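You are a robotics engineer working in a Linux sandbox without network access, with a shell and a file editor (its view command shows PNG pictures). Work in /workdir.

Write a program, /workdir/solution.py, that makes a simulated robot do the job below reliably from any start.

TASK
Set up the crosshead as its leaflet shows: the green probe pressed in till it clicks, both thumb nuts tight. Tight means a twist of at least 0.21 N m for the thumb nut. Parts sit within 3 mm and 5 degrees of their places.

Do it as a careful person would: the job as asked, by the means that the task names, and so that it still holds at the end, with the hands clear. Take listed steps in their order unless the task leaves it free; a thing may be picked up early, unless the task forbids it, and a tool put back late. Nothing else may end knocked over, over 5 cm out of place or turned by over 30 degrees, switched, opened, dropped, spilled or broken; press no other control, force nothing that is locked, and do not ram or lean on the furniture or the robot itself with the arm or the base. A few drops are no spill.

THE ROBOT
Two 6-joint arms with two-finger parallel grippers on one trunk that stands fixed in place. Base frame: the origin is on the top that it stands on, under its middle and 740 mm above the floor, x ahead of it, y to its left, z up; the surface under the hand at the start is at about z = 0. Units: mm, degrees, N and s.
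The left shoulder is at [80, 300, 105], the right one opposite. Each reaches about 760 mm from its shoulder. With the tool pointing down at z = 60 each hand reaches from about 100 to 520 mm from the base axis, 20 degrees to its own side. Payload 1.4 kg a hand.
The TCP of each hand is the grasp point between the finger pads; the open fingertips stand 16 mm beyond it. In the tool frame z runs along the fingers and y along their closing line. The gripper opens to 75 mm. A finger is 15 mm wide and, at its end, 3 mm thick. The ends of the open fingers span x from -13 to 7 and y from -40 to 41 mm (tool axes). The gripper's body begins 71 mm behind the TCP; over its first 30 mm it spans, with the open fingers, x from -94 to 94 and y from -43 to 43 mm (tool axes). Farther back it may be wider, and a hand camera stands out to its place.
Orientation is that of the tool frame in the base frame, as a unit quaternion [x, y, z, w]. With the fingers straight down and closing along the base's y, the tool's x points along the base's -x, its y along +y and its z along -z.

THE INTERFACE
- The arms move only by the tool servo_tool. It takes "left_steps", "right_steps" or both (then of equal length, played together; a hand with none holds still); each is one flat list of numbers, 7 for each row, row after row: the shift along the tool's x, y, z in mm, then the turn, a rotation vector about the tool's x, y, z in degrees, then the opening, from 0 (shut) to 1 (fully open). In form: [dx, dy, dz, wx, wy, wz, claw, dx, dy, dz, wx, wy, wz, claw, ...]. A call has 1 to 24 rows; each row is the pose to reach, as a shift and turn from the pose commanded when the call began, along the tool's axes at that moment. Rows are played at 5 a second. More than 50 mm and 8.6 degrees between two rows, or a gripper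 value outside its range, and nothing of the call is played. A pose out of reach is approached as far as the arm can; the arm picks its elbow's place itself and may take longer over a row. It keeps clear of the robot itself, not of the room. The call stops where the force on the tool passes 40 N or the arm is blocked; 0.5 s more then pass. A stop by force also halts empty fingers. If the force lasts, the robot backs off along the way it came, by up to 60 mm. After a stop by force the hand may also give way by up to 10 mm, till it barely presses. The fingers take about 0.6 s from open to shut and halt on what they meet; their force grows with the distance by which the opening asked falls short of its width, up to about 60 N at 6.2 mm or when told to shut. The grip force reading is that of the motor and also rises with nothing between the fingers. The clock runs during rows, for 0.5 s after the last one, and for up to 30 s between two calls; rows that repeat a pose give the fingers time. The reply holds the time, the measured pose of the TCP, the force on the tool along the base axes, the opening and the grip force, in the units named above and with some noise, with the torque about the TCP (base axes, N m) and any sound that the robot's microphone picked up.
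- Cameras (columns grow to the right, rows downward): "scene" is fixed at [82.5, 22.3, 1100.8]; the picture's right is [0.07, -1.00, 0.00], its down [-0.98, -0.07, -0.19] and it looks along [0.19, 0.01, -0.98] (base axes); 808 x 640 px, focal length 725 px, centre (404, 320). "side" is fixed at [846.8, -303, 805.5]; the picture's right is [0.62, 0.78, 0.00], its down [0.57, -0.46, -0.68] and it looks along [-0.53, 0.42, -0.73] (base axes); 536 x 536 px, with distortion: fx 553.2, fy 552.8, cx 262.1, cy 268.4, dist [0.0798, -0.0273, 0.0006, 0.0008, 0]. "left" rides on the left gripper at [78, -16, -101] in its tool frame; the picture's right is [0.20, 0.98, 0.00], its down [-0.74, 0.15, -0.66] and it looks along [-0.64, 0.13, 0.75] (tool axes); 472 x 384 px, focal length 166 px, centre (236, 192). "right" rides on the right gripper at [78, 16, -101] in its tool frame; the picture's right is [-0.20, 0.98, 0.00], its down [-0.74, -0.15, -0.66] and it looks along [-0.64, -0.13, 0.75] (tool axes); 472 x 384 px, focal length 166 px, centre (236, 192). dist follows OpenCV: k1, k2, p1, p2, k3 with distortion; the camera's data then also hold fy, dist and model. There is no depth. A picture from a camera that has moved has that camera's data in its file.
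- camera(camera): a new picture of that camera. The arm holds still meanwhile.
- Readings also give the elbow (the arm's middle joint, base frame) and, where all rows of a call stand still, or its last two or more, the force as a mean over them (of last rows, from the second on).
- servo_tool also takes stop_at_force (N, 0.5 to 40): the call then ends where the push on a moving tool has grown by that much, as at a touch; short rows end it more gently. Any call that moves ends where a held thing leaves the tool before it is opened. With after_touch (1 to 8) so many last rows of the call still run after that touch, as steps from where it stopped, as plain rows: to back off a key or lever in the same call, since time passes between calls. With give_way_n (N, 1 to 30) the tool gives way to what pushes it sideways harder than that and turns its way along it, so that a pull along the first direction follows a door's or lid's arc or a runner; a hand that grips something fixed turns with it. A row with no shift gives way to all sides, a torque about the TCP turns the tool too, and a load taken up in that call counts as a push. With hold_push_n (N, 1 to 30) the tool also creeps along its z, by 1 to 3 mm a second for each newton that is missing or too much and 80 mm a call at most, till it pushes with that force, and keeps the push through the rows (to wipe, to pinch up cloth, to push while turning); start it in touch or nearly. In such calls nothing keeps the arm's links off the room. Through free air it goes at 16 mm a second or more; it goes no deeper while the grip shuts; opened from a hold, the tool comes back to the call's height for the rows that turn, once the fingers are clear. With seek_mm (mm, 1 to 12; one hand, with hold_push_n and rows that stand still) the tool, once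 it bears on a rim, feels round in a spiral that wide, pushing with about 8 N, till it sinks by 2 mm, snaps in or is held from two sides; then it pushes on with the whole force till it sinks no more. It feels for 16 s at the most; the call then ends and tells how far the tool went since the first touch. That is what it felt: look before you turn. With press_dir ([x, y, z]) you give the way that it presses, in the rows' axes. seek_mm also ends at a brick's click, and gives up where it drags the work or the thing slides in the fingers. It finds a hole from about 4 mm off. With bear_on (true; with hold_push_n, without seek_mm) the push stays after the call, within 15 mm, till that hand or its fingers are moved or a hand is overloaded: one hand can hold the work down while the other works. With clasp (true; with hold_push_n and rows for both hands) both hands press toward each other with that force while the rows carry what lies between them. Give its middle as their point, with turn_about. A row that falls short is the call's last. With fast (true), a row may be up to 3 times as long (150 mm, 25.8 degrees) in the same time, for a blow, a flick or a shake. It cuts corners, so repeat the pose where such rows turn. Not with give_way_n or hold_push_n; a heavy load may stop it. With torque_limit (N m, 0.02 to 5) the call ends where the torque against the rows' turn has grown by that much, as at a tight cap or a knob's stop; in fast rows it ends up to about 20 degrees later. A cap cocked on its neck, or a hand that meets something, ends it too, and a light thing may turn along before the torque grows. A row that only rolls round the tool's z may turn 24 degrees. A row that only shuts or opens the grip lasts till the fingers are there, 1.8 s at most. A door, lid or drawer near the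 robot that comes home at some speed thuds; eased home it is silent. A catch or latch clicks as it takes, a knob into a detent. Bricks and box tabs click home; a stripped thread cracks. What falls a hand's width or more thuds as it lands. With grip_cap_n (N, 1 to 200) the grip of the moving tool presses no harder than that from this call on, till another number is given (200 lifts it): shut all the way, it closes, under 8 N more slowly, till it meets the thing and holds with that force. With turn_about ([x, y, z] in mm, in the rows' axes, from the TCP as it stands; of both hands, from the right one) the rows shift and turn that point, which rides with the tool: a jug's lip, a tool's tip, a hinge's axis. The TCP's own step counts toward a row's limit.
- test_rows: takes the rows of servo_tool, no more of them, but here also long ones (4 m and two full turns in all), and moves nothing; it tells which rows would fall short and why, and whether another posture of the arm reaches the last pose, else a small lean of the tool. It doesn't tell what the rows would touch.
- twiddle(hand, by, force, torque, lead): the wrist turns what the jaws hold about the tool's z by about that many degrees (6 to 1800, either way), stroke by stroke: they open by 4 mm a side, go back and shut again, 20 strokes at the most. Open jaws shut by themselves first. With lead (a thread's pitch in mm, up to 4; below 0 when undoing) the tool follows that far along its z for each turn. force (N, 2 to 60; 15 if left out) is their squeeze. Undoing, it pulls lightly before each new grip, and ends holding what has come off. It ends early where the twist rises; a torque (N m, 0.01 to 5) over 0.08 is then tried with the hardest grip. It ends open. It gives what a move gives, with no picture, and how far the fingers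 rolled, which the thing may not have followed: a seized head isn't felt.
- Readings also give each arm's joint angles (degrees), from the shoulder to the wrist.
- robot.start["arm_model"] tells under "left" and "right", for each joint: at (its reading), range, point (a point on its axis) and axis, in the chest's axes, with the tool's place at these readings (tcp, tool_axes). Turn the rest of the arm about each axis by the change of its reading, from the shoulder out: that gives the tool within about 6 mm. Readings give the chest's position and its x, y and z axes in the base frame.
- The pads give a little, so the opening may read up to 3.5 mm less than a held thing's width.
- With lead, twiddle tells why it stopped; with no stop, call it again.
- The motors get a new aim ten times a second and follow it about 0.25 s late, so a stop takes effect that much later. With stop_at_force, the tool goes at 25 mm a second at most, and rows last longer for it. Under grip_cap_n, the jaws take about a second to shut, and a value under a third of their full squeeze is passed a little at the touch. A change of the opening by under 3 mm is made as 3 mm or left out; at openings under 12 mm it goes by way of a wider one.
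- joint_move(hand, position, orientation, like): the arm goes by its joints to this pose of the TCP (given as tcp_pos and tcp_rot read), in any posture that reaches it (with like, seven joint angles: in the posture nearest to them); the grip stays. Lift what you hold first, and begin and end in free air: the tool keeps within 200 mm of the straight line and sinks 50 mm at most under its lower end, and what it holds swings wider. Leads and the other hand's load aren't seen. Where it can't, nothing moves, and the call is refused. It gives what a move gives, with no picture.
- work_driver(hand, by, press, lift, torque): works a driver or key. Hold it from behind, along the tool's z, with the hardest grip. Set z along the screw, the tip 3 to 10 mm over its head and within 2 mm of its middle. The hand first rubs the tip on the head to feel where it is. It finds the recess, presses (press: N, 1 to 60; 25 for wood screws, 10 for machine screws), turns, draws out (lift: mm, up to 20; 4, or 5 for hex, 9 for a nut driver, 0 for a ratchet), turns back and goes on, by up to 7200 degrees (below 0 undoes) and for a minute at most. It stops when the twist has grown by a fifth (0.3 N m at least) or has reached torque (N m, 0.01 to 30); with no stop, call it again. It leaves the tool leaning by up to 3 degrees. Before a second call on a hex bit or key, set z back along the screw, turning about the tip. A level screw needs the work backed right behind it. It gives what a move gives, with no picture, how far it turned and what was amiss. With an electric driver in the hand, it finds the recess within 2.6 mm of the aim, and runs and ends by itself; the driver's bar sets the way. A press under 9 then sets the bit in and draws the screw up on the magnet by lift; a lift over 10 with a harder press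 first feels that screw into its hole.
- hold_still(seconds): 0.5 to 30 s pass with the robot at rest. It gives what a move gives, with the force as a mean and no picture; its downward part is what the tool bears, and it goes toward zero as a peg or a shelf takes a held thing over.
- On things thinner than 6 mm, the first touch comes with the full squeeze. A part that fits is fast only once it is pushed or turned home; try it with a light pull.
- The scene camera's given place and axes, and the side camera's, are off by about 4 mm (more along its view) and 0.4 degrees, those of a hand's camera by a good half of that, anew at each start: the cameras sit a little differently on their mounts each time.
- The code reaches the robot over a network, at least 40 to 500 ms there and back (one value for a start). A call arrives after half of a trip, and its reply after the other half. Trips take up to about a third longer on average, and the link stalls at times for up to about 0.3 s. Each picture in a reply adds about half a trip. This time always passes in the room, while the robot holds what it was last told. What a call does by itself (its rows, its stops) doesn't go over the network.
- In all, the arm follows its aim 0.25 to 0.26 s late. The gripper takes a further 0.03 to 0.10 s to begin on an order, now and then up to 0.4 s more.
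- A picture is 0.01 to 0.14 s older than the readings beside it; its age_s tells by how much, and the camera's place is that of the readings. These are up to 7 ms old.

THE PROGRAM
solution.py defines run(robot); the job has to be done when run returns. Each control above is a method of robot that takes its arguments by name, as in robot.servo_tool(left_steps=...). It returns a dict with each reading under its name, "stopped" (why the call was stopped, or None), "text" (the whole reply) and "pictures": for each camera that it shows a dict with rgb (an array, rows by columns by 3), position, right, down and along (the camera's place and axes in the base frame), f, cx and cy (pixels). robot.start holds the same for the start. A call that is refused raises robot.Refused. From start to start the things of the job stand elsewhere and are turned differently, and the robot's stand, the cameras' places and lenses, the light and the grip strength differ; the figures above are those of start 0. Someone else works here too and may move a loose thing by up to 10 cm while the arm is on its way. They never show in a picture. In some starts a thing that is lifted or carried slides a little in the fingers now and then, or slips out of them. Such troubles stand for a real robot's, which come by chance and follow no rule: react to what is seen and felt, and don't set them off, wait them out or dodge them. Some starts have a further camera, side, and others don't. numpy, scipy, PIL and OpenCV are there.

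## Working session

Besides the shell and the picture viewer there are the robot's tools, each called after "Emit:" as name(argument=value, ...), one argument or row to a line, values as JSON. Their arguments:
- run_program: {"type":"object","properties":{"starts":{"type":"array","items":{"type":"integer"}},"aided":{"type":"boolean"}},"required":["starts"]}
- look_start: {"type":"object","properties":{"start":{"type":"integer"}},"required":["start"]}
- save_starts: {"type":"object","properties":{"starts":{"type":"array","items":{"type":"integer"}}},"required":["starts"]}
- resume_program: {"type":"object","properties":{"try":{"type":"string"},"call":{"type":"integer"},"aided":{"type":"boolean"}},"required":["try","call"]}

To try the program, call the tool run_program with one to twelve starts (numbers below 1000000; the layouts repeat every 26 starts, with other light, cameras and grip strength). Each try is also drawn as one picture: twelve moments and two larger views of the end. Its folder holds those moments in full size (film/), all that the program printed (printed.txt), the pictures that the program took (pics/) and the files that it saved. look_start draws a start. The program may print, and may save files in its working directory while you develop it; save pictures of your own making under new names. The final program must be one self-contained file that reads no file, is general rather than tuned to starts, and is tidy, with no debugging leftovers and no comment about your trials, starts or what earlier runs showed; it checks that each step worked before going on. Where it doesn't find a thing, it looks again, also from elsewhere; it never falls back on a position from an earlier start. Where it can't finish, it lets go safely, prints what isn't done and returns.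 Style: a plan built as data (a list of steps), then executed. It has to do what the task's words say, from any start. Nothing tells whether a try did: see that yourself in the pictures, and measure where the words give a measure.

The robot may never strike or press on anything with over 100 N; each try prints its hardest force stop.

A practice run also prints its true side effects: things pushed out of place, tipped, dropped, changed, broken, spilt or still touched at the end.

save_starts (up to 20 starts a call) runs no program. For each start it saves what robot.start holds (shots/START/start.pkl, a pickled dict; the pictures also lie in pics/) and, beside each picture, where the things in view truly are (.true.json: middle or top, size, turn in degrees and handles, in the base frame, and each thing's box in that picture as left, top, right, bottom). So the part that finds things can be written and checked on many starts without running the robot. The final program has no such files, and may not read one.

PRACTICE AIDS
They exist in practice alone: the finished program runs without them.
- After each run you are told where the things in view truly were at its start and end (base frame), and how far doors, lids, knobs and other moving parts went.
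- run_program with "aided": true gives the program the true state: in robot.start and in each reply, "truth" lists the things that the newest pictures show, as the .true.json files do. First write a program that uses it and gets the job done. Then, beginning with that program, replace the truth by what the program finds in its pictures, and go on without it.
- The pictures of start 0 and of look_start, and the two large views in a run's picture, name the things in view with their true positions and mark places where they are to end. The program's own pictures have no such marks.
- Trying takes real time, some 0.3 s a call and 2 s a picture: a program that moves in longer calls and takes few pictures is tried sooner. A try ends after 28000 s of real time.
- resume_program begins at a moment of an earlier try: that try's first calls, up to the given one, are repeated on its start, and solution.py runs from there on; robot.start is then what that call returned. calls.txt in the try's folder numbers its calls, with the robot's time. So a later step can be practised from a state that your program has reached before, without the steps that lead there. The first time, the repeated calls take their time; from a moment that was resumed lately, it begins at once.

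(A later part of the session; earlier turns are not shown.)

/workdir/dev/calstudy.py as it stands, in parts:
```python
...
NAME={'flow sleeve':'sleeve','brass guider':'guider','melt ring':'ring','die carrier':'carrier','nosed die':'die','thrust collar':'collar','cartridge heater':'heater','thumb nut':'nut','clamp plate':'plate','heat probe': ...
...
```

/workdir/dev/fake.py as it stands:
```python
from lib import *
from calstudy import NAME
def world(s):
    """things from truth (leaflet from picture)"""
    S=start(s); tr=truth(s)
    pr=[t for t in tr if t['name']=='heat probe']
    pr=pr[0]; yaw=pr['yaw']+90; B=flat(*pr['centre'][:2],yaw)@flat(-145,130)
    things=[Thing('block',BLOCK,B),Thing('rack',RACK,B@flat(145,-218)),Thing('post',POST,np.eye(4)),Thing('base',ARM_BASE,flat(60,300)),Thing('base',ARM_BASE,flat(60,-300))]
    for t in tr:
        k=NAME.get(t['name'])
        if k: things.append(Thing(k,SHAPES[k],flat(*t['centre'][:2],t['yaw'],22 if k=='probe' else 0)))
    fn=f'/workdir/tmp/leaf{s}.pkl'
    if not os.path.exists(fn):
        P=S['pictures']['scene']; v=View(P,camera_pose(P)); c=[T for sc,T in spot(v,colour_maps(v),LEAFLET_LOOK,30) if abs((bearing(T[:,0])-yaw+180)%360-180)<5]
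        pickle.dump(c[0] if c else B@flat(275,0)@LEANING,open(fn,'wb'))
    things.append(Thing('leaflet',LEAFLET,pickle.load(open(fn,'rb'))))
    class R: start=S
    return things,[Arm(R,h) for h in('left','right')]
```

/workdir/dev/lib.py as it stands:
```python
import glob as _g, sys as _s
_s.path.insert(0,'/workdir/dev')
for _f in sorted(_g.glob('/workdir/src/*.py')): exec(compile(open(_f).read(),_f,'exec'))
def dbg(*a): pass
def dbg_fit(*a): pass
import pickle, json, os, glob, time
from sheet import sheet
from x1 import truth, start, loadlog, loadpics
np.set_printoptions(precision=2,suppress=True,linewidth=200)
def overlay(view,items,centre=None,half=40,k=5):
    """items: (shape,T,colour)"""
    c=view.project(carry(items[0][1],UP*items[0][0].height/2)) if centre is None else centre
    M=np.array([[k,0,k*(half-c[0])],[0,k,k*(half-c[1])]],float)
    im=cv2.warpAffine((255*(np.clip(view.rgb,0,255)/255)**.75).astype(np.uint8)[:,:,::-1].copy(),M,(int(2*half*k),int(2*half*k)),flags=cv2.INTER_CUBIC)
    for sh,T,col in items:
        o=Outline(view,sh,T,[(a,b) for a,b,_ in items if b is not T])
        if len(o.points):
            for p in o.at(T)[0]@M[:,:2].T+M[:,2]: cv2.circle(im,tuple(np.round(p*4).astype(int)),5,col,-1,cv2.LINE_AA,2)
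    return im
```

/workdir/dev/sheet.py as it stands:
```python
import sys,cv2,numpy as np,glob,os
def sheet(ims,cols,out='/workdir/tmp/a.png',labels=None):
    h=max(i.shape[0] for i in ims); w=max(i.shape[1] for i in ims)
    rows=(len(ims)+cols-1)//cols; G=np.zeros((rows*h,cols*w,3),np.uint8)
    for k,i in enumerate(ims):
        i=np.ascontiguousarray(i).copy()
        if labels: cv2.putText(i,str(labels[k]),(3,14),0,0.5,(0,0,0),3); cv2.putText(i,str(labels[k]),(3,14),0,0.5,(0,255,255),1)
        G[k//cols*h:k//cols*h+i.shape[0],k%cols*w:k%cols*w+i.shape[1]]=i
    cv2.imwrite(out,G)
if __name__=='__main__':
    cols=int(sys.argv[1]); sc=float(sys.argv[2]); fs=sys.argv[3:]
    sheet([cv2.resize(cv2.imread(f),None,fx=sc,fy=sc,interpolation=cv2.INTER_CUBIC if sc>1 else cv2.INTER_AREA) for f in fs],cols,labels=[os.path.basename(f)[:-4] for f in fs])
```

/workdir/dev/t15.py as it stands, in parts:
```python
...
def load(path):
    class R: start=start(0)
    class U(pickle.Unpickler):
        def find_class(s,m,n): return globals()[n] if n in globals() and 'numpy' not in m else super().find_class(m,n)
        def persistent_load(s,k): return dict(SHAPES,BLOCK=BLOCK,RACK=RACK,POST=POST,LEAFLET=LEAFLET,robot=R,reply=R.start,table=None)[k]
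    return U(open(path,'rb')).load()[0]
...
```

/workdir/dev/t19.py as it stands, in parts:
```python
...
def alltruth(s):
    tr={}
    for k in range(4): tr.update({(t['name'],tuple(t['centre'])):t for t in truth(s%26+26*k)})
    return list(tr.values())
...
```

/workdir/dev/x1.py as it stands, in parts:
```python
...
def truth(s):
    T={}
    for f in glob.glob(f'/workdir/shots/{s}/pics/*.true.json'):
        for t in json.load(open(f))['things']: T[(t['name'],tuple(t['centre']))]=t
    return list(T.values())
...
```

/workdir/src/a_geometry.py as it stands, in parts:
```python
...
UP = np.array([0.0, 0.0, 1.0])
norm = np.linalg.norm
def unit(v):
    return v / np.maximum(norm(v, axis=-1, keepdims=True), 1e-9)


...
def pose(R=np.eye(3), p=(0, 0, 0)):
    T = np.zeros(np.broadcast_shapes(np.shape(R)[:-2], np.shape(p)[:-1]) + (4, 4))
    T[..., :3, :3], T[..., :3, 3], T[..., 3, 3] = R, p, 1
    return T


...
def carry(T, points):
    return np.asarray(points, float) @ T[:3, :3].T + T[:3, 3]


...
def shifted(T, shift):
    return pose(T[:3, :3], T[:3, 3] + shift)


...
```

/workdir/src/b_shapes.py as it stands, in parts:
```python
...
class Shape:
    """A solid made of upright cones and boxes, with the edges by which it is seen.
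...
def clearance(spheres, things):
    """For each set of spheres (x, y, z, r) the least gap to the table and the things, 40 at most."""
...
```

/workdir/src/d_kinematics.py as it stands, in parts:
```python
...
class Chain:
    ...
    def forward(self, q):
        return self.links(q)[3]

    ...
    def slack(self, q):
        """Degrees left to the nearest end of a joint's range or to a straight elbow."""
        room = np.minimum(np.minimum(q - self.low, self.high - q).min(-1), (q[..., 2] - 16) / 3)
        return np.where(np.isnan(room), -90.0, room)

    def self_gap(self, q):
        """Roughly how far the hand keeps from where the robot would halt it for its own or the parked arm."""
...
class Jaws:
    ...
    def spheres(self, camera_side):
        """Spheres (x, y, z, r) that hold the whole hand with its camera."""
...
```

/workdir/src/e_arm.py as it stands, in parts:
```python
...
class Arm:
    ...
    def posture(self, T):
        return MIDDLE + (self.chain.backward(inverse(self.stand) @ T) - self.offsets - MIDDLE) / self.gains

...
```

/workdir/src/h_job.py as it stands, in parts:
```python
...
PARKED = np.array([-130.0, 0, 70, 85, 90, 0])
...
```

View /workdir/tmp/a.png

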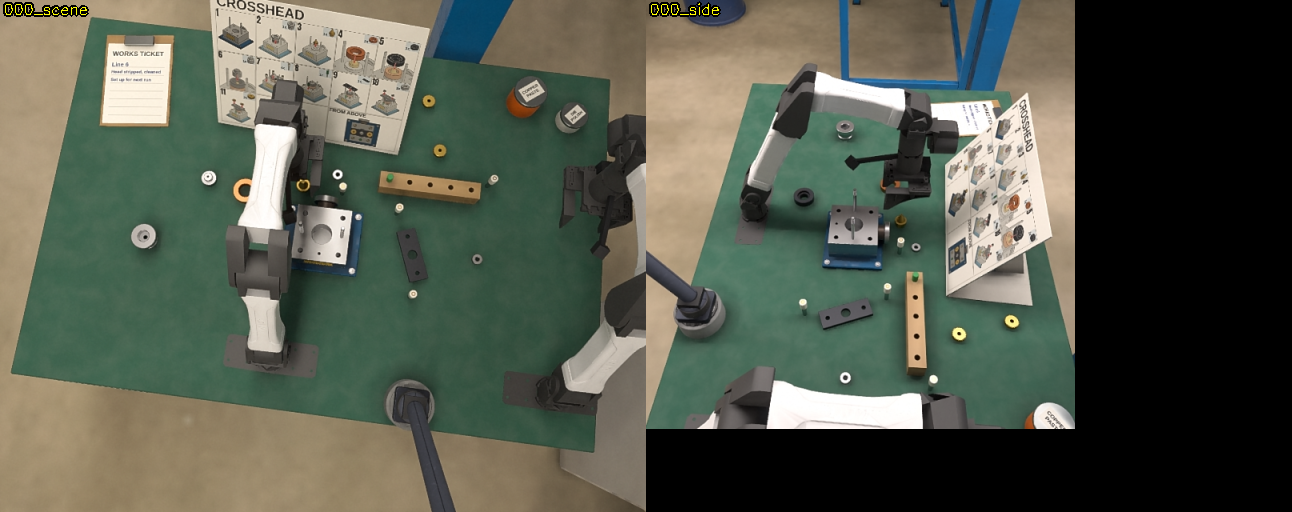

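```bash
cd /workdir/dev && cat tw.py; python tw.py 026_start0 | cut -c1-420 | head -60; tail -c 1500 ../runs/026_start0/calls.txt
```

```text
import sys,re,numpy as np
L=open(f'/workdir/runs/{sys.argv[1]}/log.txt').read().split('\n')
cur=[]
def flush():
    global cur
    if cur:
        a=np.array(cur); print('   hold n=%d turned %.0f width %.1f-%.1f load %.2f..%.2f reading %.2f..%.2f last gave %.2f'%(len(a),a[:,0].sum(),a[0,1],a[-1,1],a[:3,2].mean(),a[-3:,2].mean(),a[:3,3].mean(),a[-3:,3].mean(),a[-1,0]))
    cur=[]
for l in L:
    w=l.replace('[',' ').replace(']',' ').split()
    if len(w)<3: continue
    if w[2]=='twist': cur.append((float(w[4]),float(w[5]),-float(w[11]),float(w[14])))
    elif w[2]=='snug':
        flush()
        if float(w[4])>0.16: print(w[0],'snug',w[3],w[4],w[7],end='')
    elif w[2] in('strokes','TROUBLE') or (w[2]=='TRUTH' and int(w[0])>500): flush(); print(l[:100])
flush()
469 t576 strokes left 0.00 52.68 -107.32
525 t680 TRUTH thumb nut [325. 167. 148.] 0
536 t694 TRUTH thumb nut [ 322. -143.   21.] 1
538 t697 TRUTH thumb nut [324.  84. 169.] 0
540 t699 TRUTH thumb nut [324.  85. 161.] 0
545 t703 TRUTH thumb nut [326.  86. 157.] 1
551 t708 TRUTH thumb nut [325.  83. 154.] 0
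555 t712 strokes left 5.00 40.19 -119.81
611 t817 TRUTH thumb nut [325.  83. 148.] 0
611 t817 strokes left 5.00 40.19 -119.81
638 snug -49.81 0.20 0.18   hold n=25 turned 26 width 27.1-27.1 load 0.26..0.38 reading 0.16..0.24 last gave 0.72
671 snug 10.19 0.35 0.26   hold n=25 turned 19 width 28.8-28.8 load 0.36..0.38 reading 0.26..0.26 last gave 0.68
704 snug 10.19 0.33 0.18   hold n=25 turned 19 width 27.3-27.1 load 0.23..0.42 reading 0.12..0.26 last gave 0.57
737 snug 10.19 0.54 0.29   hold n=25 turned 28 width 28.8-27.1 load 0.38..0.39 reading 0.22..0.25 last gave 0.61
770 snug 10.19 0.29 0.23   hold n=25 turned 14 width 28.6-28.8 load 0.41..0.44 reading 0.34..0.32 last gave 0.45
805 snug 10.19 0.22 0.17   hold n=13 turned 5 width 27.5-27.3 load 0.44..0.46 reading 0.38..0.32 last gave 0.35
826 t1047 strokes left 0.00 52.68 -107.32
835 snug -37.32 0.46 0.39   hold n=25 turned 21 width 27.3-27.1 load 0.39..0.43 reading 0.20..0.22 last gave 0.69
869 snug 22.68 0.44 0.27   hold n=25 turned 17 width 28.8-28.8 load 0.39..0.45 reading 0.21..0.24 last gave 0.52
903 snug -7.32 0.48 0.31   hold n=25 turned 15 width 27.1-27.1 load 0.43..0.48 reading 0.24..0.23 last gave 0.54
936 snug 22.68 0.57 0.50   hold n=25 turned 14 width 28.8-28.8 load 0.44..0.48 reading 0.23..0.26 last gave 0.51
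971 t1200 TROUBLE the hand slid off the nut
977 t1210 strokes left 0.00 52.68 -107.32
985 snug 22.68 0.27 0.06   hold n=25 turned 12 width 27.9-27.7 load 0.46..0.47 reading 0.25..0.25 last gave 0.46
1018 snug 22.68 0.41 0.24   hold n=25 turned 19 width 27.3-26.8 load 0.20..0.48 reading 0.09..0.36 last gave 0.60
1052 snug 22.68 0.43 0.24   hold n=25 turned 26 width 28.8-27.1 load 0.43..0.23 reading 0.24..0.07 last gave 1.24
1085 snug 22.68 0.44 0.22   hold n=13 turned 6 width 28.8-28.8 load 0.46..0.50 reading 0.27..0.27 last gave 0.27
1106 t1349 strokes left 5.00 40.19 -119.81
1113 snug 10.19 0.18 0.031114 snug -19.81 0.41 0.18   hold n=3 turned 1 width 27.9-27.9 load 0.50..0.50 reading 0.42..0.42 last gave 0.08
ool
1067 1308.3 s servo_tool
1068 1309.3 s servo_tool
1069 1310.2 s servo_tool
1070 1311.2 s servo_tool
1071 1312.2 s servo_tool
1072 1313.2 s servo_tool
1073 1314.1 s servo_tool
1074 1315.1 s servo_tool
1075 1316.0 s servo_tool
1076 1317.0 s servo_tool
1077 1318.0 s servo_tool
1078 1319.0 s servo_tool
1079 1320.0 s servo_tool
1080 1321.0 s servo_tool
1081 1322.1 s servo_tool
1082 1323.5 s servo_tool
1083 1324.5 s servo_tool
1084 1326.3 s servo_tool
1085 1328.2 s servo_tool
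1086 1329.2 s servo_tool
1087 1330.1 s servo_tool
1088 1330.9 s servo_tool
1089 1331.8 s servo_tool
1090 1332.8 s servo_tool
1091 1333.8 s servo_tool
1092 1334.7 s servo_tool
1093 1335.7 s servo_tool
1094 1336.7 s servo_tool
1095 1337.6 s servo_tool
1096 1338.6 s servo_tool
1097 1339.6 s servo_tool
1098 1340.5 s servo_tool
1099 1341.5 s servo_tool
1100 1342.5 s servo_tool
1101 1343.5 s servo_tool
1102 1344.4 s servo_tool
1103 1345.6 s servo_tool
1104 1346.5 s servo_tool
1105 1347.9 s servo_tool
1106 1349.3 s servo_tool
1107 1351.5 s servo_tool
1108 1351.5 s camera
1109 1353.9 s servo_tool
1110 1354.7 s servo_tool
1111 1356.0 s servo_tool
1112 1357.6 s servo_tool
1113 1359.0 s servo_tool
1114 1360.8 s servo_tool
1115 1361.8 s servo_tool
1116 1363.0 s servo_tool
1117 1363.9 s servo_tool
1118 1364.9 s servo_tool
1119 1365.9 s servo_tool
1120 1367.0 s servo_tool
1121 1368.1 s servo_tool
1122 1369.1 s servo_tool
1123 1370.4 s servo_tool
1124 1371.8 s servo_tool
1125 1377.2 s servo_tool
1126 1378.5 s servo_tool
```

```bash
cd /workdir && grep -l "twist" runs/*/log.txt; grep -E " (twist|stroke) " runs/024_start0/log.txt | sed -E 's/ +/ /g' | cut -c1-150 | tail -34; cd dev; python tw.py 026_start3 | cut -c1-200 | head -40
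```

```text
runs/023_start0/log.txt
runs/024_start0/log.txt
runs/026_start0/log.txt
runs/026_start3/log.txt
447 t580 stroke 11 [ 0.28 0.74 -1.26] 29.50 14.60 29.50 [-1.31 0.69 -0.35 -0.18 -0.37 -0.15] [-0.07 -0.06 0.08] [ 0.16 -0.56 0.3 -0.04 0.05 -0.51] 
452 t588 stroke 12 [-0.72 0.43 -0.34] 27.90 9.30 27.50 [-1.31 0.57 -0.5 -0.12 -0.38 -0.14] [-0.06 0.03 0.06] [ 0.19 -0.5 0.32 -0. 0.18 -0.44] 
457 t596 stroke 13 [ 0.37 1.22 -0.85] 29.50 12.80 29.70 [-1.29 -0.22 -0.02 -0. -0.32 -0.11] [0.03 0.15 0.06] [ 0.34 -0.44 0.19 0.01 -0. -0.37] 
462 t605 stroke 14 [-0.56 1.13 -0.84] 27.50 12.40 27.50 [-1.73 0.05 -0.12 -0.05 -0.46 -0.18] [-0.02 -0.22 0.09] [ 0.38 -0.6 0.27 -0.03 0.17 -0.59] 
467 t614 stroke 15 [ 0.07 1.32 -1.04] 29.50 16.10 28.20 [-0.67 0.22 0.18 0.01 -0.18 -0.23] [0.04 0.13 0.16] [ 0.25 -0.33 0.13 0.33 0.38 -1.13] 
472 t623 stroke 16 [ 0.08 1.41 -0.83] 29.50 15.40 27.90 [-2.18 1.73 -1.48 -0.26 -0.71 -0.35] [0.02 0.13 0.17] [ 0.22 -0.77 0.67 -0.04 0.85 -1.37] 
477 t628 twist 0.10 142.59 [ 0.05 0.21 0.08 -0.03 0.01 -0.08] [0.02 0.00 0.03] 
478 t630 twist 0.10 142.32 [ 0.29 0.54 -0.04 -0.1 0.08 -0.08] [0.08 0.17 0.01] 
479 t631 twist 0.20 142.22 [-0.23 0.06 -0.12 -0.02 -0.07 -0.17] [0.09 0.13 0.11] 
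480 t632 twist 0.20 142.22 [-0. 0. -0. -0. -0. -0.2] [0.06 0.12 0.10] 
481 t633 twist 0.30 142.08 [-0. -0. -0. 0. -0. -0.28] [0.06 0.06 0.33] 
482 t634 twist 0.30 142.07 [ 0.04 0.08 0.05 -0.01 0.01 -0.3 ] [0.00 0.10 0.23] 
483 t635 twist 0.40 142.07 [ 0.05 0.01 0.03 0. 0.01 -0.4 ] [0.11 0.13 0.36] 
484 t636 twist 0.40 142.07 [-0. 0. -0. -0. -0. -0.4] [0.07 0.11 0.30] 
485 t638 twist 0.50 141.96 [-0.05 -0.01 -0.03 0. -0.01 -0.48] [0.05 0.06 0.39] 
486 t639 twist 0.50 141.84 [-0.02 -0.1 0.08 0.02 0.01 -0.48] [0.05 0.11 0.45] 
487 t640 twist 0.60 141.06 [-0.04 -0.16 0.01 0.04 0.01 -0.47] [0.09 0.15 0.39] 
488 t641 twist 0.60 140.56 [-0.25 -0.2 -0.08 0.04 -0.05 -0.51] [0.05 0.14 0.34] 
489 t642 twist 0.70 138.82 [-0.46 -0.56 0.01 0.12 -0.06 -0.4 ] [0.16 0.17 0.27] 
490 t644 twist 0.70 136.63 [-0.74 -1.02 -0.05 0.21 -0.12 -0.31] [0.09 0.12 0.24] 
491 t645 twist 0.80 133.39 [-0.82 -0.19 -0.33 -0.03 -0.11 -0.26] [0.00 0.10 0.17] 
492 t646 twist 0.80 129.13 [-0.78 -0.71 -0.04 0.13 -0.07 -0.1 ] [0.18 0.26 0.03] 
493 t647 twist 1.00 124.97 [-1.08 0.01 -0.62 -0.07 -0.15 -0.32] [0.04 0.15 0.24] 
494 t648 twist 1.00 123.26 [-0.76 -0.52 -0.05 0.11 -0.12 -0.7 ] [0.11 0.24 0.58] 
495 t649 twist 1.20 121.94 [-0.35 -0.3 -0.11 0.06 -0.05 -0.98] [0.10 0.21 0.92] 
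496 t650 twist 1.20 121.44 [ 0.01 -0.14 0.16 0.05 0.02 -1.12] [0.13 0.23 0.92] 
497 t652 twist 1.40 120.25 [-0.24 -0.22 -0.06 0.05 -0.03 -1.2 ] [0.15 0.23 1.04] 
498 t653 twist 1.40 119.07 [-0.32 -0.5 0.07 0.12 -0.05 -1.2 ] [0.14 0.21 1.08] 
499 t654 twist 1.60 116.12 [-0.55 -0.7 0.14 0.15 -0.04 -1.12] [0.17 0.24 0.92] 
500 t655 twist 1.60 112.21 [-1.11 -0.58 -0.33 0.11 -0.16 -0.95] [0.24 0.30 0.89] 
501 t656 twist 1.80 106.56 [-1.2 -0.41 -0.29 0.05 -0.16 -0.89] [0.22 0.26 0.69] 
502 t658 twist 1.80 96.31 [-0. 0. -0. -0. -0. 0.] [0.01 -0.04 0.02] 
503 t660 twist 2.00 83.54 [-1.2 -0.36 -1.25 -0.06 -0.3 0.01] [-0.01 0.03 0.05] 
504 t661 twist 2.00 70.71 [-0.63 -0.92 0.06 0.08 -0.01 -0.01] [-0.02 -0.06 0.10] 
479 t579 strokes left 5.00 45.11 -114.89
536 t691 TRUTH thumb nut [325. 117. 148.] 0
551 t715 TRUTH thumb nut [ 599. -229.   24.] 1
553 t720 TRUTH thumb nut [323.  32. 166.] 1
555 t721 TRUTH thumb nut [324.  32. 160.] 1
563 t728 TRUTH thumb nut [323.  36. 157.] 1
572 t736 TRUTH thumb nut [325.  33. 154.] 0
576 t739 strokes left 15.00 24.31 -110.69
644 t872 TRUTH thumb nut [325.  33. 148.] 0
644 t872 strokes left 15.00 24.31 -110.69
670 snug -95.69 0.19 0.11671 snug -110.69 0.23 0.15   hold n=25 turned 40 width 29.0-29.0 load 0.19..0.30 reading 0.09..0.24 last gave 1.22
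705 snug -5.69 0.48 0.37   hold n=25 turned 19 width 29.0-29.0 load 0.38..0.38 reading 0.23..0.18 last gave 1.06
738 snug -5.69 0.19 0.12739 snug -35.69 0.38 0.39   hold n=25 turned 20 width 26.9-26.9 load 0.33..0.40 reading 0.19..0.24 last gave 0.82
773 snug -5.69 0.44 0.33   hold n=25 turned 31 width 28.7-26.9 load 0.33..0.42 reading 0.23..0.33 last gave 0.64
807 t1046 TROUBLE the hand slid off the nut
813 t1056 strokes left 15.00 24.31 -110.69
822 t1077 TROUBLE the hand slid off the nut
828 t1087 strokes left 15.00 24.31 -110.69
837 t1107 TROUBLE the hand slid off the nut
843 t1117 strokes left 15.00 24.31 -110.69
852 snug -35.69 0.29 0.17   hold n=25 turned 14 width 28.0-27.3 load 0.43..0.46 reading 0.28..0.33 last gave 0.51
885 snug -5.69 0.32 0.15   hold n=25 turned 17 width 26.9-26.9 load 0.29..0.45 reading 0.13..0.28 last gave 0.32
918 snug -5.69 0.55 0.28   hold n=25 turned 27 width 28.7-26.9 load 0.23..0.44 reading 0.11..0.30 last gave 0.54
952 snug -5.69 0.27 0.23   hold n=25 turned 18 width 28.7-29.0 load 0.43..0.34 reading 0.31..0.18 last gave 1.13
985 snug -5.69 0.19 0.07986 snug -35.69 0.31 0.19   hold n=25 turned 15 width 28.0-28.0 load 0.41..0.44 reading 0.31..0.33 last gave 0.54
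1019 snug -5.69 0.21 0.121020 snug -35.69 0.34 0.29   hold n=22 turned 13 width 26.9-26.9 load 0.38..0.50 reading 0.28..0.48 last gave 0.10
1049 t1336 strokes left 5.00 45.11 -114.89
1056 snug 15.11 0.26 0.02   hold n=25 turned 53 width 28.7-28.7 load 0.18..0.17 reading 0.11..0.04 last gave 2.35
1089 snug 15.11 0.31 0.11   hold n=25 turned 55 width 28.7-26.9 load 0.21..0.23 reading 0.03..0.09 last gave 1.84
1122 snug 15.11 0.32 0.10   hold n=25 turned 59 width 28.7-28.7 load 0.14..0.15 reading 0.05..0.04 last gave 2.27
1156 snug 15.11 0.35 0.08   hold n=25 turned 33 width 29.0-29.0 load 0.13..0.37 reading 0.03..0.20 last gave 0.99
1189 snug 15.11 0.51 0.32   hold n=25 turned 34 width 29.0-28.7 load 0.29..0.26 reading 0.14..0.18 last gave 1.98
1222 snug 15.11 0.53 0.35   hold n=25 turned 38 width 29.0-26.9 load 0.29..0.39 reading 0.18..0.22 last gave 0.92
1256 snug -14.89 0.31 0.14   hold n=25 turned 20 width 27.3-27.3 load 0.38..0.41 reading 0.26..0.23 last gave 0.77
1289 snug 15.11 0.48 0.36   hold n=25 turned 30 width 29.0-27.3 load 0.31..0.43 reading 0.19..0.35 last gave 0.60
1323 snug -14.89 0.25 0.10   hold n=25 turned 16 width 28.7-28.7 load 0.41..0.43 reading 0.33..0.33 last gave 0.68
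1356 snug 15.11 0.19 0.171357 snug -14.89 0.44 0.29   hold n=25 turned 15 width 26.9-26.9 load 0.35..0.47 reading 0.23..0.35 last gave 0.39
1390 snug 15.11 0.42 0.26   hold n=23 turned 22 width 28.3-27.3 load 0.12..0.48 reading 0.05..0.32 last gave 0.26
1420 t1715 strokes left 15.00 24.31 -110.69
1428 t1728 TROUBLE the hand slid off the nut
```

```bash
cd /workdir/dev && cat > t25.py <<'E'
from lib import *
from t19 import alltruth
from calstudy import NAME
print({(t['name'],tuple(t['size'])) for s in range(26) for t in alltruth(s) if t['name'] not in NAME})
hit=[];false=[];miss=[]
for s in range(104):
    ag,found,vis,tn=pickle.load(open(f'/workdir/tmp/cand_{s}.pkl','rb'))['scene']; al=alltruth(s)
    tins=[t for t in al if 'tin' in t['name']]
    for t in truth(s):
        if 'tin' in t['name']:
            m=[sc for sc,p in tn if norm(p-t['centre'][:2])<30]; (hit if m else miss).append((round(max(m),2) if m else 0,s,t['name'][:3]))
    for sc,p in tn:
        if not any(norm(p-t['centre'][:2])<45 for t in tins) and sc>.6:
            d=min(norm(p-t['centre'][:2]) for t in al if t['name'] in NAME)
            if d<150: false.append((round(sc,2),s,int(d)))
print(len(hit),sorted(hit)[:20]);print(len(miss),miss[:30]);print(len(false),sorted(false)[::-1][:30])
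E
python t25.py | sed 's/np.float64//g'
```

```text
{('die polish tin', (59.0, 59.0, 35.0)), ('tooling clipboard', (160.0, 230.0, 12.0)), ('copper paste tin', (71.0, 71.0, 60.0)), ('crosshead leaflet', (420.0, 193.0, 265.0))}
6 [((1.01), 57, 'cop'), ((1.01), 81, 'cop'), ((1.02), 3, 'cop'), ((1.02), 55, 'cop'), ((1.02), 83, 'cop'), ((1.03), 74, 'die')]
19 [(0, 0, 'die'), (0, 2, 'die'), (0, 5, 'cop'), (0, 7, 'cop'), (0, 22, 'die'), (0, 26, 'die'), (0, 28, 'die'), (0, 29, 'cop'), (0, 31, 'cop'), (0, 33, 'cop'), (0, 48, 'die'), (0, 52, 'die'), (0, 54, 'die'), (0, 57, 'die'), (0, 59, 'cop'), (0, 78, 'die'), (0, 80, 'die'), (0, 85, 'cop'), (0, 100, 'die')]
195 [((1.06), 97, 18), ((1.06), 86, 8), ((1.06), 80, 6), ((1.06), 71, 14), ((1.06), 67, 13), ((1.06), 59, 17), ((1.06), 28, 11), ((1.06), 27, 12), ((1.06), 15, 14), ((1.06), 6, 18), ((1.06), 4, 7), ((1.06), 2, 8), ((1.05), 103, 144), ((1.05), 100, 132), ((1.05), 99, 122), ((1.05), 95, 114), ((1.05), 93, 125), ((1.05), 90, 94), ((1.05), 88, 137), ((1.05), 87, 121), ((1.05), 86, 140), ((1.05), 85, 130), ((1.05), 85, 117), ((1.05), 82, 102), ((1.05), 81, 113), ((1.05), 80, 125), ((1.05), 79, 109), ((1.05), 78, 116), ((1.05), 76, 124), ((1.05), 74, 129)]
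```

```bash
cd /workdir/dev && cat > t26.py <<'E'
from fake import *
import sys
for P in (PARKED,np.array([-130,-12,62,80,90,0.]),np.array([-130,-10,55,75,90,0.])):
  out=[]
  for s in range(26):
    things,arms=world(s)
    for a in arms:
        folded=np.r_[a.q[0],P[1:]]; way=[a.q,np.r_[a.q[0],min(a.q[1],P[1]),a.q[2:]],folded,P]
        g=[clearance(a.spheres(np.linspace(x,y,40),75),things).min() for x,y in zip(way,way[1:])]+[clearance(a.spheres(np.linspace(np.r_[20,P[1:]],P,60),75),things).min()]
        if min(g)<38: out.append((s,a.side,np.round(g).tolist()))
  print(P,a.forward(np.r_[0,P[1:]])[:3,3],a.spheres(P,75)[:,2].min(),a.chain.self_gap(P),out)
E
python t26.py
```

```text
[-130.    0.   70.   85.   90.    0.] [ 351.32 -300.    273.7 ] 258.49904225742114 65.65810298085634 [(5, 'left', [35.0, 40.0, 40.0, 40.0]), (6, 'left', [32.0, 40.0, 40.0, 40.0]), (6, 'right', [26.0, 40.0, 40.0, 40.0]), (7, 'left', [36.0, 40.0, 40.0, 40.0]), (8, 'left', [36.0, 40.0, 40.0, 40.0]), (10, 'right', [26.0, 40.0, 40.0, 40.0]), (12, 'left', [27.0, 40.0, 40.0, 40.0]), (13, 'left', [15.0, 40.0, -6.0, -6.0]), (14, 'right', [26.0, 40.0, 40.0, 40.0]), (17, 'left', [25.0, 40.0, 40.0, 40.0]), (19, 'left', [22.0, 40.0, 40.0, 40.0]), (20, 'left', [-30.0, 40.0, 40.0, 40.0]), (20, 'right', [25.0, 40.0, 40.0, 40.0]), (23, 'left', [26.0, 40.0, 40.0, 40.0]), (24, 'left', [34.0, 40.0, 40.0, 40.0]), (25, 'left', [27.0, 40.0, 40.0, 40.0])]
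[-130.  -12.   62.   80.   90.    0.] [ 328.72 -300.    380.56] 362.98412290115266 78.82790798241732 [(5, 'left', [35.0, 40.0, 40.0, 40.0]), (6, 'left', [32.0, 40.0, 40.0, 40.0]), (6, 'right', [26.0, 40.0, 40.0, 40.0]), (7, 'left', [36.0, 40.0, 40.0, 40.0]), (8, 'left', [36.0, 40.0, 40.0, 40.0]), (10, 'right', [26.0, 40.0, 40.0, 40.0]), (12, 'left', [27.0, 40.0, 40.0, 40.0]), (13, 'left', [15.0, 40.0, 40.0, 40.0]), (14, 'right', [26.0, 40.0, 40.0, 40.0]), (17, 'left', [25.0, 40.0, 40.0, 40.0]), (19, 'left', [22.0, 40.0, 40.0, 40.0]), (20, 'left', [-30.0, 40.0, 40.0, 40.0]), (20, 'right', [25.0, 40.0, 40.0, 40.0]), (23, 'left', [26.0, 40.0, 40.0, 40.0]), (24, 'left', [34.0, 40.0, 40.0, 40.0]), (25, 'left', [27.0, 40.0, 40.0, 40.0])]
[-130.  -10.   55.   75.   90.    0.] [ 349.56 -300.    424.75] 364.8072170730637 92.38263163659568 [(5, 'left', [35.0, 40.0, 40.0, 40.0]), (6, 'left', [32.0, 40.0, 40.0, 40.0]), (6, 'right', [26.0, 40.0, 40.0, 40.0]), (7, 'left', [36.0, 40.0, 40.0, 40.0]), (8, 'left', [36.0, 40.0, 40.0, 40.0]), (10, 'right', [26.0, 40.0, 40.0, 40.0]), (12, 'left', [27.0, 40.0, 40.0, 40.0]), (13, 'left', [15.0, 40.0, 40.0, 40.0]), (14, 'right', [26.0, 40.0, 40.0, 40.0]), (17, 'left', [25.0, 40.0, 40.0, 40.0]), (19, 'left', [22.0, 40.0, 40.0, 40.0]), (20, 'left', [-30.0, 40.0, 40.0, 40.0]), (20, 'right', [25.0, 40.0, 40.0, 40.0]), (23, 'left', [26.0, 40.0, 40.0, 40.0]), (24, 'left', [34.0, 40.0, 40.0, 40.0]), (25, 'left', [27.0, 40.0, 40.0, 40.0])]
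```

```bash
cd /workdir/dev && cat > t26.py <<'E'
from fake import *
import sys
P=np.array([-130,0,55,80,90,0.])
for s in range(26):
    things,arms=world(s)
    for a in arms:
        folded=np.r_[a.q[0],P[1:]]; inward=unit((a.chain.base-a.pose[:3,3])*(1,1,0)); res=[]
        for first in (np.r_[a.q[0],min(a.q[1],P[1]),a.q[2:]], a.posture(shifted(a.pose,60*UP+100*inward)),a.posture(shifted(a.pose,80*UP+60*inward)), np.r_[a.q[0],0,a.q[2]+10,a.q[3:]]):
            way=[a.q,first,folded,P]
            res.append([round(clearance(a.spheres(np.linspace(x,y,40),75),things).min()) for x,y in zip(way,way[1:])] if a.chain.slack(first)>0 else [-99])
        g0=clearance(a.spheres(a.q,75),things)
        if min(map(min,res))<30: print(s,a.side,a.q.round(),a.pose[:3,3].round(),round(g0),res,round(clearance(a.spheres(np.linspace(np.r_[20,P[1:]],P,60),75),things).min()))
E
python t26.py; python sheet.py 2 0.8 ../shots/20/pics/000_scene.png ../shots/20/pics/000_side.png
```

```text
0 left [ 0. 26. 76. 79. 90.  0.] [399. 296. 112.] 40 [[40, 40, 40], [40, 40, 40], [-99], [40, 40, 40]] 40
0 right [ 0. 27. 73. 82. 90.  1.] [ 398. -297.  119.] 40 [[40, 40, 40], [-99], [-99], [40, 40, 40]] 40
1 left [ 0. 26. 76. 80. 90.  0.] [398. 296. 113.] 40 [[40, 40, 40], [40, 40, 40], [-99], [40, 40, 40]] 40
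1 right [ 0. 26. 73. 83. 90.  0.] [ 397. -297.  120.] 40 [[40, 40, 40], [-99], [-99], [40, 40, 40]] 40
2 left [ 0. 25. 78. 77. 90.  0.] [399. 296. 102.] 40 [[40, 40, 40], [40, 40, 40], [-99], [40, 40, 40]] 40
2 right [ 0. 26. 74. 81. 90.  0.] [ 401. -297.  119.] 40 [[40, 40, 40], [-99], [-99], [40, 40, 40]] 40
3 left [ 0. 25. 76. 79. 90.  0.] [398. 297. 111.] 40 [[40, 40, 40], [40, 40, 40], [-99], [40, 40, 40]] 40
3 right [ 0. 27. 73. 82. 90.  0.] [ 399. -297.  118.] 40 [[40, 40, 40], [-99], [-99], [40, 40, 40]] 40
4 left [ 0. 26. 77. 79. 90.  0.] [398. 297. 108.] 40 [[40, 40, 40], [40, 40, 40], [-99], [40, 40, 40]] 40
4 right [ 0. 27. 74. 81. 90.  0.] [ 399. -296.  115.] 39 [[39, 40, 40], [-99], [-99], [39, 40, 40]] 40
5 left [-0. 26. 75. 81. 90.  0.] [398. 299. 117.] 35 [[35, 40, 40], [-99], [-99], [20, 40, 40]] 40
5 right [ 0.  5. 99. 76. 90.  1.] [ 307. -297.  124.] 40 [[40, 40, 40], [-99], [-99], [40, 40, 40]] 40
6 left [ 0. 26. 76. 80. 90.  0.] [399. 297. 113.] 32 [[32, 40, 40], [32, 40, 40], [-99], [32, 40, 40]] 40
6 right [ 0. 27. 73. 82. 90.  0.] [ 398. -296.  119.] 26 [[26, 40, 40], [-99], [-99], [26, 40, 40]] 40
7 left [-0. 26. 74. 81. 90.  0.] [400. 300. 118.] 37 [[36, 40, 40], [-99], [-99], [22, 40, 40]] 40
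7 right [ 0.  5. 99. 77. 90.  1.] [ 306. -297.  124.] 38 [[38, 40, 40], [-99], [-99], [38, 40, 40]] 40
8 left [ 0. 26. 73. 83. 90.  0.] [395. 297. 122.] 36 [[36, 40, 40], [-99], [-99], [32, 40, 40]] 40
8 right [ 0. 27. 72. 84. 90.  0.] [ 398. -296.  125.] 40 [[40, 40, 40], [-99], [-99], [40, 40, 40]] 40
9 left [ 0. 25. 78. 77. 90.  0.] [398. 296. 102.] 40 [[40, 40, 40], [40, 40, 40], [-99], [40, 40, 40]] 40
9 right [ 0. 27. 73. 82. 90.  1.] [ 399. -296.  118.] 40 [[40, 40, 40], [-99], [-99], [40, 40, 40]] 40
10 left [  0.   4. 100.  77.  90.   1.] [305. 297. 127.] 40 [[40, 40, 40], [-99], [-99], [40, 40, 40]] 40
10 right [ 0. 27. 73. 82. 90.  0.] [ 399. -297.  118.] 26 [[26, 40, 40], [-99], [-99], [26, 40, 40]] 40
11 left [ 0. 25. 78. 77. 90.  0.] [399. 297. 102.] 40 [[40, 40, 40], [40, 40, 40], [-99], [40, 40, 40]] 40
11 right [ 0. 27. 73. 82. 90.  0.] [ 398. -296.  117.] 40 [[40, 40, 40], [-99], [-99], [40, 40, 40]] 40
12 left [ 0. 26. 76. 79. 90.  0.] [398. 296. 111.] 27 [[27, 40, 40], [3, 17, 40], [-99], [27, 37, 40]] 40
12 right [ 0. 27. 73. 82. 89. -1.] [ 399. -296.  118.] 40 [[40, 40, 40], [-99], [-99], [40, 40, 40]] 40
13 left [ 0. 26. 73. 82. 90.  0.] [399. 297. 122.] 15 [[15, 40, 40], [-99], [-99], [15, 40, 40]] 40
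13 right [ 0. 27. 73. 82. 90. -1.] [ 399. -297.  117.] 40 [[40, 40, 40], [-99], [-99], [40, 40, 40]] 40
14 left [  0.   5. 100.  77.  90.   0.] [306. 297. 126.] 40 [[40, 40, 40], [-99], [-99], [40, 40, 40]] 40
14 right [ 0. 27. 73. 82. 90.  0.] [ 399. -297.  117.] 26 [[26, 40, 40], [-99], [-99], [26, 40, 40]] 40
15 left [ 0. 26. 77. 79. 90.  0.] [399. 297. 108.] 40 [[40, 40, 40], [40, 40, 40], [-99], [40, 40, 40]] 40
15 right [ 0. 27. 73. 82. 90.  0.] [ 398. -296.  118.] 40 [[40, 40, 40], [-99], [-99], [40, 40, 40]] 40
16 left [ 0. 26. 76. 79. 90.  0.] [399. 296. 111.] 40 [[40, 40, 40], [40, 40, 40], [-99], [40, 40, 40]] 40
16 right [ 0. 27. 73. 82. 90.  1.] [ 399. -297.  117.] 40 [[40, 40, 40], [-99], [-99], [40, 40, 40]] 40
17 left [ 0. 26. 77. 79. 90.  1.] [398. 297. 109.] 25 [[25, 40, 40], [3, 15, 40], [-99], [25, 35, 40]] 40
17 right [ 0. 27. 74. 81. 90.  0.] [ 398. -296.  115.] 40 [[40, 40, 40], [-99], [-99], [40, 40, 40]] 40
18 left [ 0. 26. 76. 79. 90.  1.] [398. 297. 110.] 40 [[40, 40, 40], [40, 40, 40], [-99], [40, 40, 40]] 40
18 right [ 0. 27. 73. 82. 90.  1.] [ 399. -296.  117.] 40 [[40, 40, 40], [-99], [-99], [40, 40, 40]] 40
19 left [ 0. 25. 78. 78. 90.  0.] [398. 296. 105.] 22 [[22, 40, 40], [3, 13, 40], [-99], [22, 32, 40]] 40
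19 right [ 0. 27. 74. 81. 90.  0.] [ 401. -296.  115.] 40 [[40, 40, 40], [-99], [-99], [40, 40, 40]] 40
20 left [ 0. 26. 77. 79. 90.  0.] [399. 296. 108.] -30 [[-30, 40, 40], [-30, 38, 40], [-99], [-30, 37, 40]] 40
20 right [ 0. 27. 74. 82. 90.  0.] [ 399. -296.  117.] 25 [[25, 40, 40], [-99], [-99], [25, 40, 40]] 40
21 left [ 0. 26. 76. 80. 90.  0.] [398. 297. 113.] 40 [[40, 40, 40], [40, 40, 40], [-99], [40, 40, 40]] 40
21 right [-62.  21.  80.  77.  90. -62.] [ 188. -630.  118.] 40 [[40, 40, 40], [40, 40, 40], [-99], [40, 40, 40]] 40
22 left [ 0. 25. 76. 79. 90.  0.] [398. 296. 111.] 40 [[40, 40, 40], [40, 40, 40], [-99], [40, 40, 40]] 40
22 right [ 0. 27. 73. 82. 90.  0.] [ 399. -296.  117.] 40 [[40, 40, 40], [-99], [-99], [40, 40, 40]] 40
23 left [ 0. 26. 76. 79. 90.  0.] [397. 296. 111.] 26 [[26, 40, 40], [3, 17, 40], [-99], [26, 36, 40]] 40
23 right [ 0. 27. 73. 82. 90.  0.] [ 399. -296.  117.] 40 [[40, 40, 40], [-99], [-99], [40, 40, 40]] 40
24 left [ 0. 26. 74. 81. 90.  0.] [398. 296. 119.] 34 [[34, 40, 40], [-99], [-99], [33, 40, 40]] 40
24 right [ 0. 27. 72. 83. 90.  0.] [ 398. -297.  125.] 40 [[40, 40, 40], [-99], [-99], [40, 40, 40]] 40
25 left [ 0. 26. 76. 79. 90.  0.] [398. 296. 111.] 27 [[27, 40, 40], [3, 17, 40], [-99], [27, 36, 40]] 40
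25 right [ 0. 27. 73. 82. 90.  0.] [ 399. -297.  118.] 40 [[40, 40, 40], [-99], [-99], [40, 40, 40]] 40
```

View /workdir/tmp/a.png

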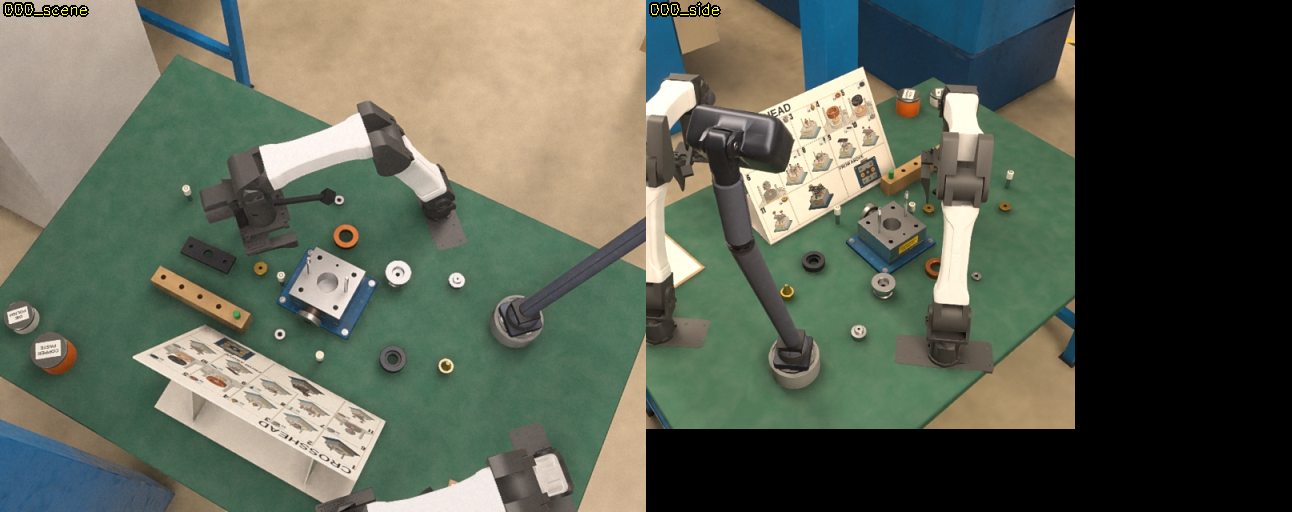

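```bash
cd /workdir/dev && cat > t26.py <<'E'
from fake import *
from t19 import alltruth
P=np.array([-130,0,55,80,90,0.])
print([(s,t['centre'],t['yaw']) for s in range(26) for t in alltruth(s) if 'leaf' in t['name']][:8])
things,arms=world(20); a=arms[0]; L=things[-1]; L.shape=Shape(boxes=[(2,0,0,328,2,210)]); print(L.T[:3,3],carry(L.T,(0,210,328)))
folded=np.r_[a.q[0],P[1:]]
way=[a.q,np.r_[a.q[0],min(a.q[1],P[1]),a.q[2:]],folded,P]
for x,y in zip(way,way[1:]): print(clearance(a.spheres(np.linspace(x,y,12),75),things).round(), a.forward(y)[:3,3])
E
python t26.py
```

```text
[(1, [675.0, 164.0, 133.0], -91.0), (8, [664.0, 197.0, 133.0], -89.0), (9, [664.0, 184.0, 133.0], -93.0), (12, [679.0, 225.0, 133.0], -90.0), (13, [409.0, 381.0, 133.0], 1.0), (15, [685.0, 141.0, 133.0], -91.0), (16, [678.0, 203.0, 133.0], -89.0), (17, [665.0, 263.0, 133.0], -90.0)]
[470.63 -41.7    0.  ] [458.46 243.12 265.36]
[ 12.  17.  15.   7.   0.  -6. -12.  -4.  10.  26.  40.  40.] [365.33 296.54 248.54]
[40. 40. 40. 40. 40. 40. 40. 40. 40. 40. 40. 40.] [384.75 297.78 359.29]
[40. 40. 40. 40. 40. 40. 40. 40. 40. 40. 40. 40.] [-148.75  548.78  359.29]
```

```bash
cd /workdir/dev && cat > t26.py <<'E'
from fake import *
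P=np.array([-130,0,55,80,90,0.])
W=[world(s) for s in (5,7,8,12,13,17,19,20,24,6,10,4)]
for things,arms in W: things[-1].shape=Shape(boxes=[(2,0,0,328,2,210)])
res=[]
for q2,q3,q4 in itertools.product((0,-8,-16),(80,90,100),(76,86)):
    g=[]
    for things,arms in W:
        m=40
        for a in arms:
            way=[a.q,np.r_[a.q[0],q2,q3,q4,a.q[4:]],np.r_[a.q[0],P[1:]]]
            qs=np.vstack([np.linspace(x,y,25) for x,y in zip(way,way[1:])])
            m=min(m,clearance(a.spheres(qs,75),things).min())
        g.append(round(m))
    print(q2,q3,q4,g,a.forward(way[1])[:3,3].round(),a.chain.self_gap(qs).min().round())
E
python t26.py
```

```text
0 80 76 [35, 29, 36, 27, 15, 25, 22, -11, 34, 26, 26, 39] [ 368. -296.  234.] 74.0
0 80 86 [22, 23, 35, 27, 15, 25, 22, -2, 34, 26, 26, 39] [ 326. -297.  227.] 61.0
0 90 76 [15, 15, 22, 22, 15, 22, 22, 2, 22, 26, 26, 39] [ 340. -297.  185.] 74.0
0 90 86 [9, 9, 7, 5, 15, 5, 5, 9, 7, 26, 26, 34] [ 298. -297.  186.] 54.0
0 100 76 [2, 2, 2, 3, 15, 2, 3, 12, 3, 25, 25, 24] [ 304. -297.  143.] 61.0
0 100 86 [2, 2, 2, 3, 15, 2, 3, 12, 3, 25, 25, 25] [ 262. -297.  151.] 43.0
-8 80 76 [35, 35, 36, 27, 15, 25, 22, -11, 34, 26, 26, 39] [ 347. -296.  273.] 74.0
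-8 80 86 [26, 27, 36, 27, 15, 25, 22, -5, 34, 26, 26, 39] [ 306. -297.  261.] 61.0
-8 90 76 [22, 23, 35, 27, 15, 25, 22, -2, 34, 26, 26, 39] [ 326. -297.  221.] 74.0
-8 90 86 [13, 14, 19, 17, 15, 16, 16, 4, 19, 26, 26, 39] [ 284. -297.  216.] 54.0
-8 100 76 [8, 8, 4, 4, 15, 4, 4, 9, 4, 26, 26, 33] [ 296. -297.  174.] 61.0
-8 100 86 [6, 6, 3, 4, 15, 3, 4, 12, 4, 26, 26, 30] [ 254. -297.  176.] 43.0
-16 80 76 [35, 37, 36, 27, 15, 25, 22, -12, 34, 26, 26, 39] [ 321. -297.  309.] 74.0
-16 80 86 [29, 30, 36, 27, 15, 25, 22, -5, 34, 26, 26, 39] [ 282. -297.  291.] 61.0
-16 90 76 [27, 28, 36, 27, 15, 25, 22, -4, 34, 26, 26, 39] [ 307. -297.  255.] 74.0
-16 90 86 [17, 18, 27, 26, 15, 25, 22, 1, 28, 26, 26, 39] [ 266. -297.  244.] 54.0
-16 100 76 [12, 13, 17, 15, 15, 14, 13, 5, 17, 26, 26, 39] [ 285. -297.  204.] 61.0
-16 100 86 [9, 10, 8, 6, 15, 5, 5, 9, 8, 26, 26, 35] [ 242. -297.  200.] 43.0
```

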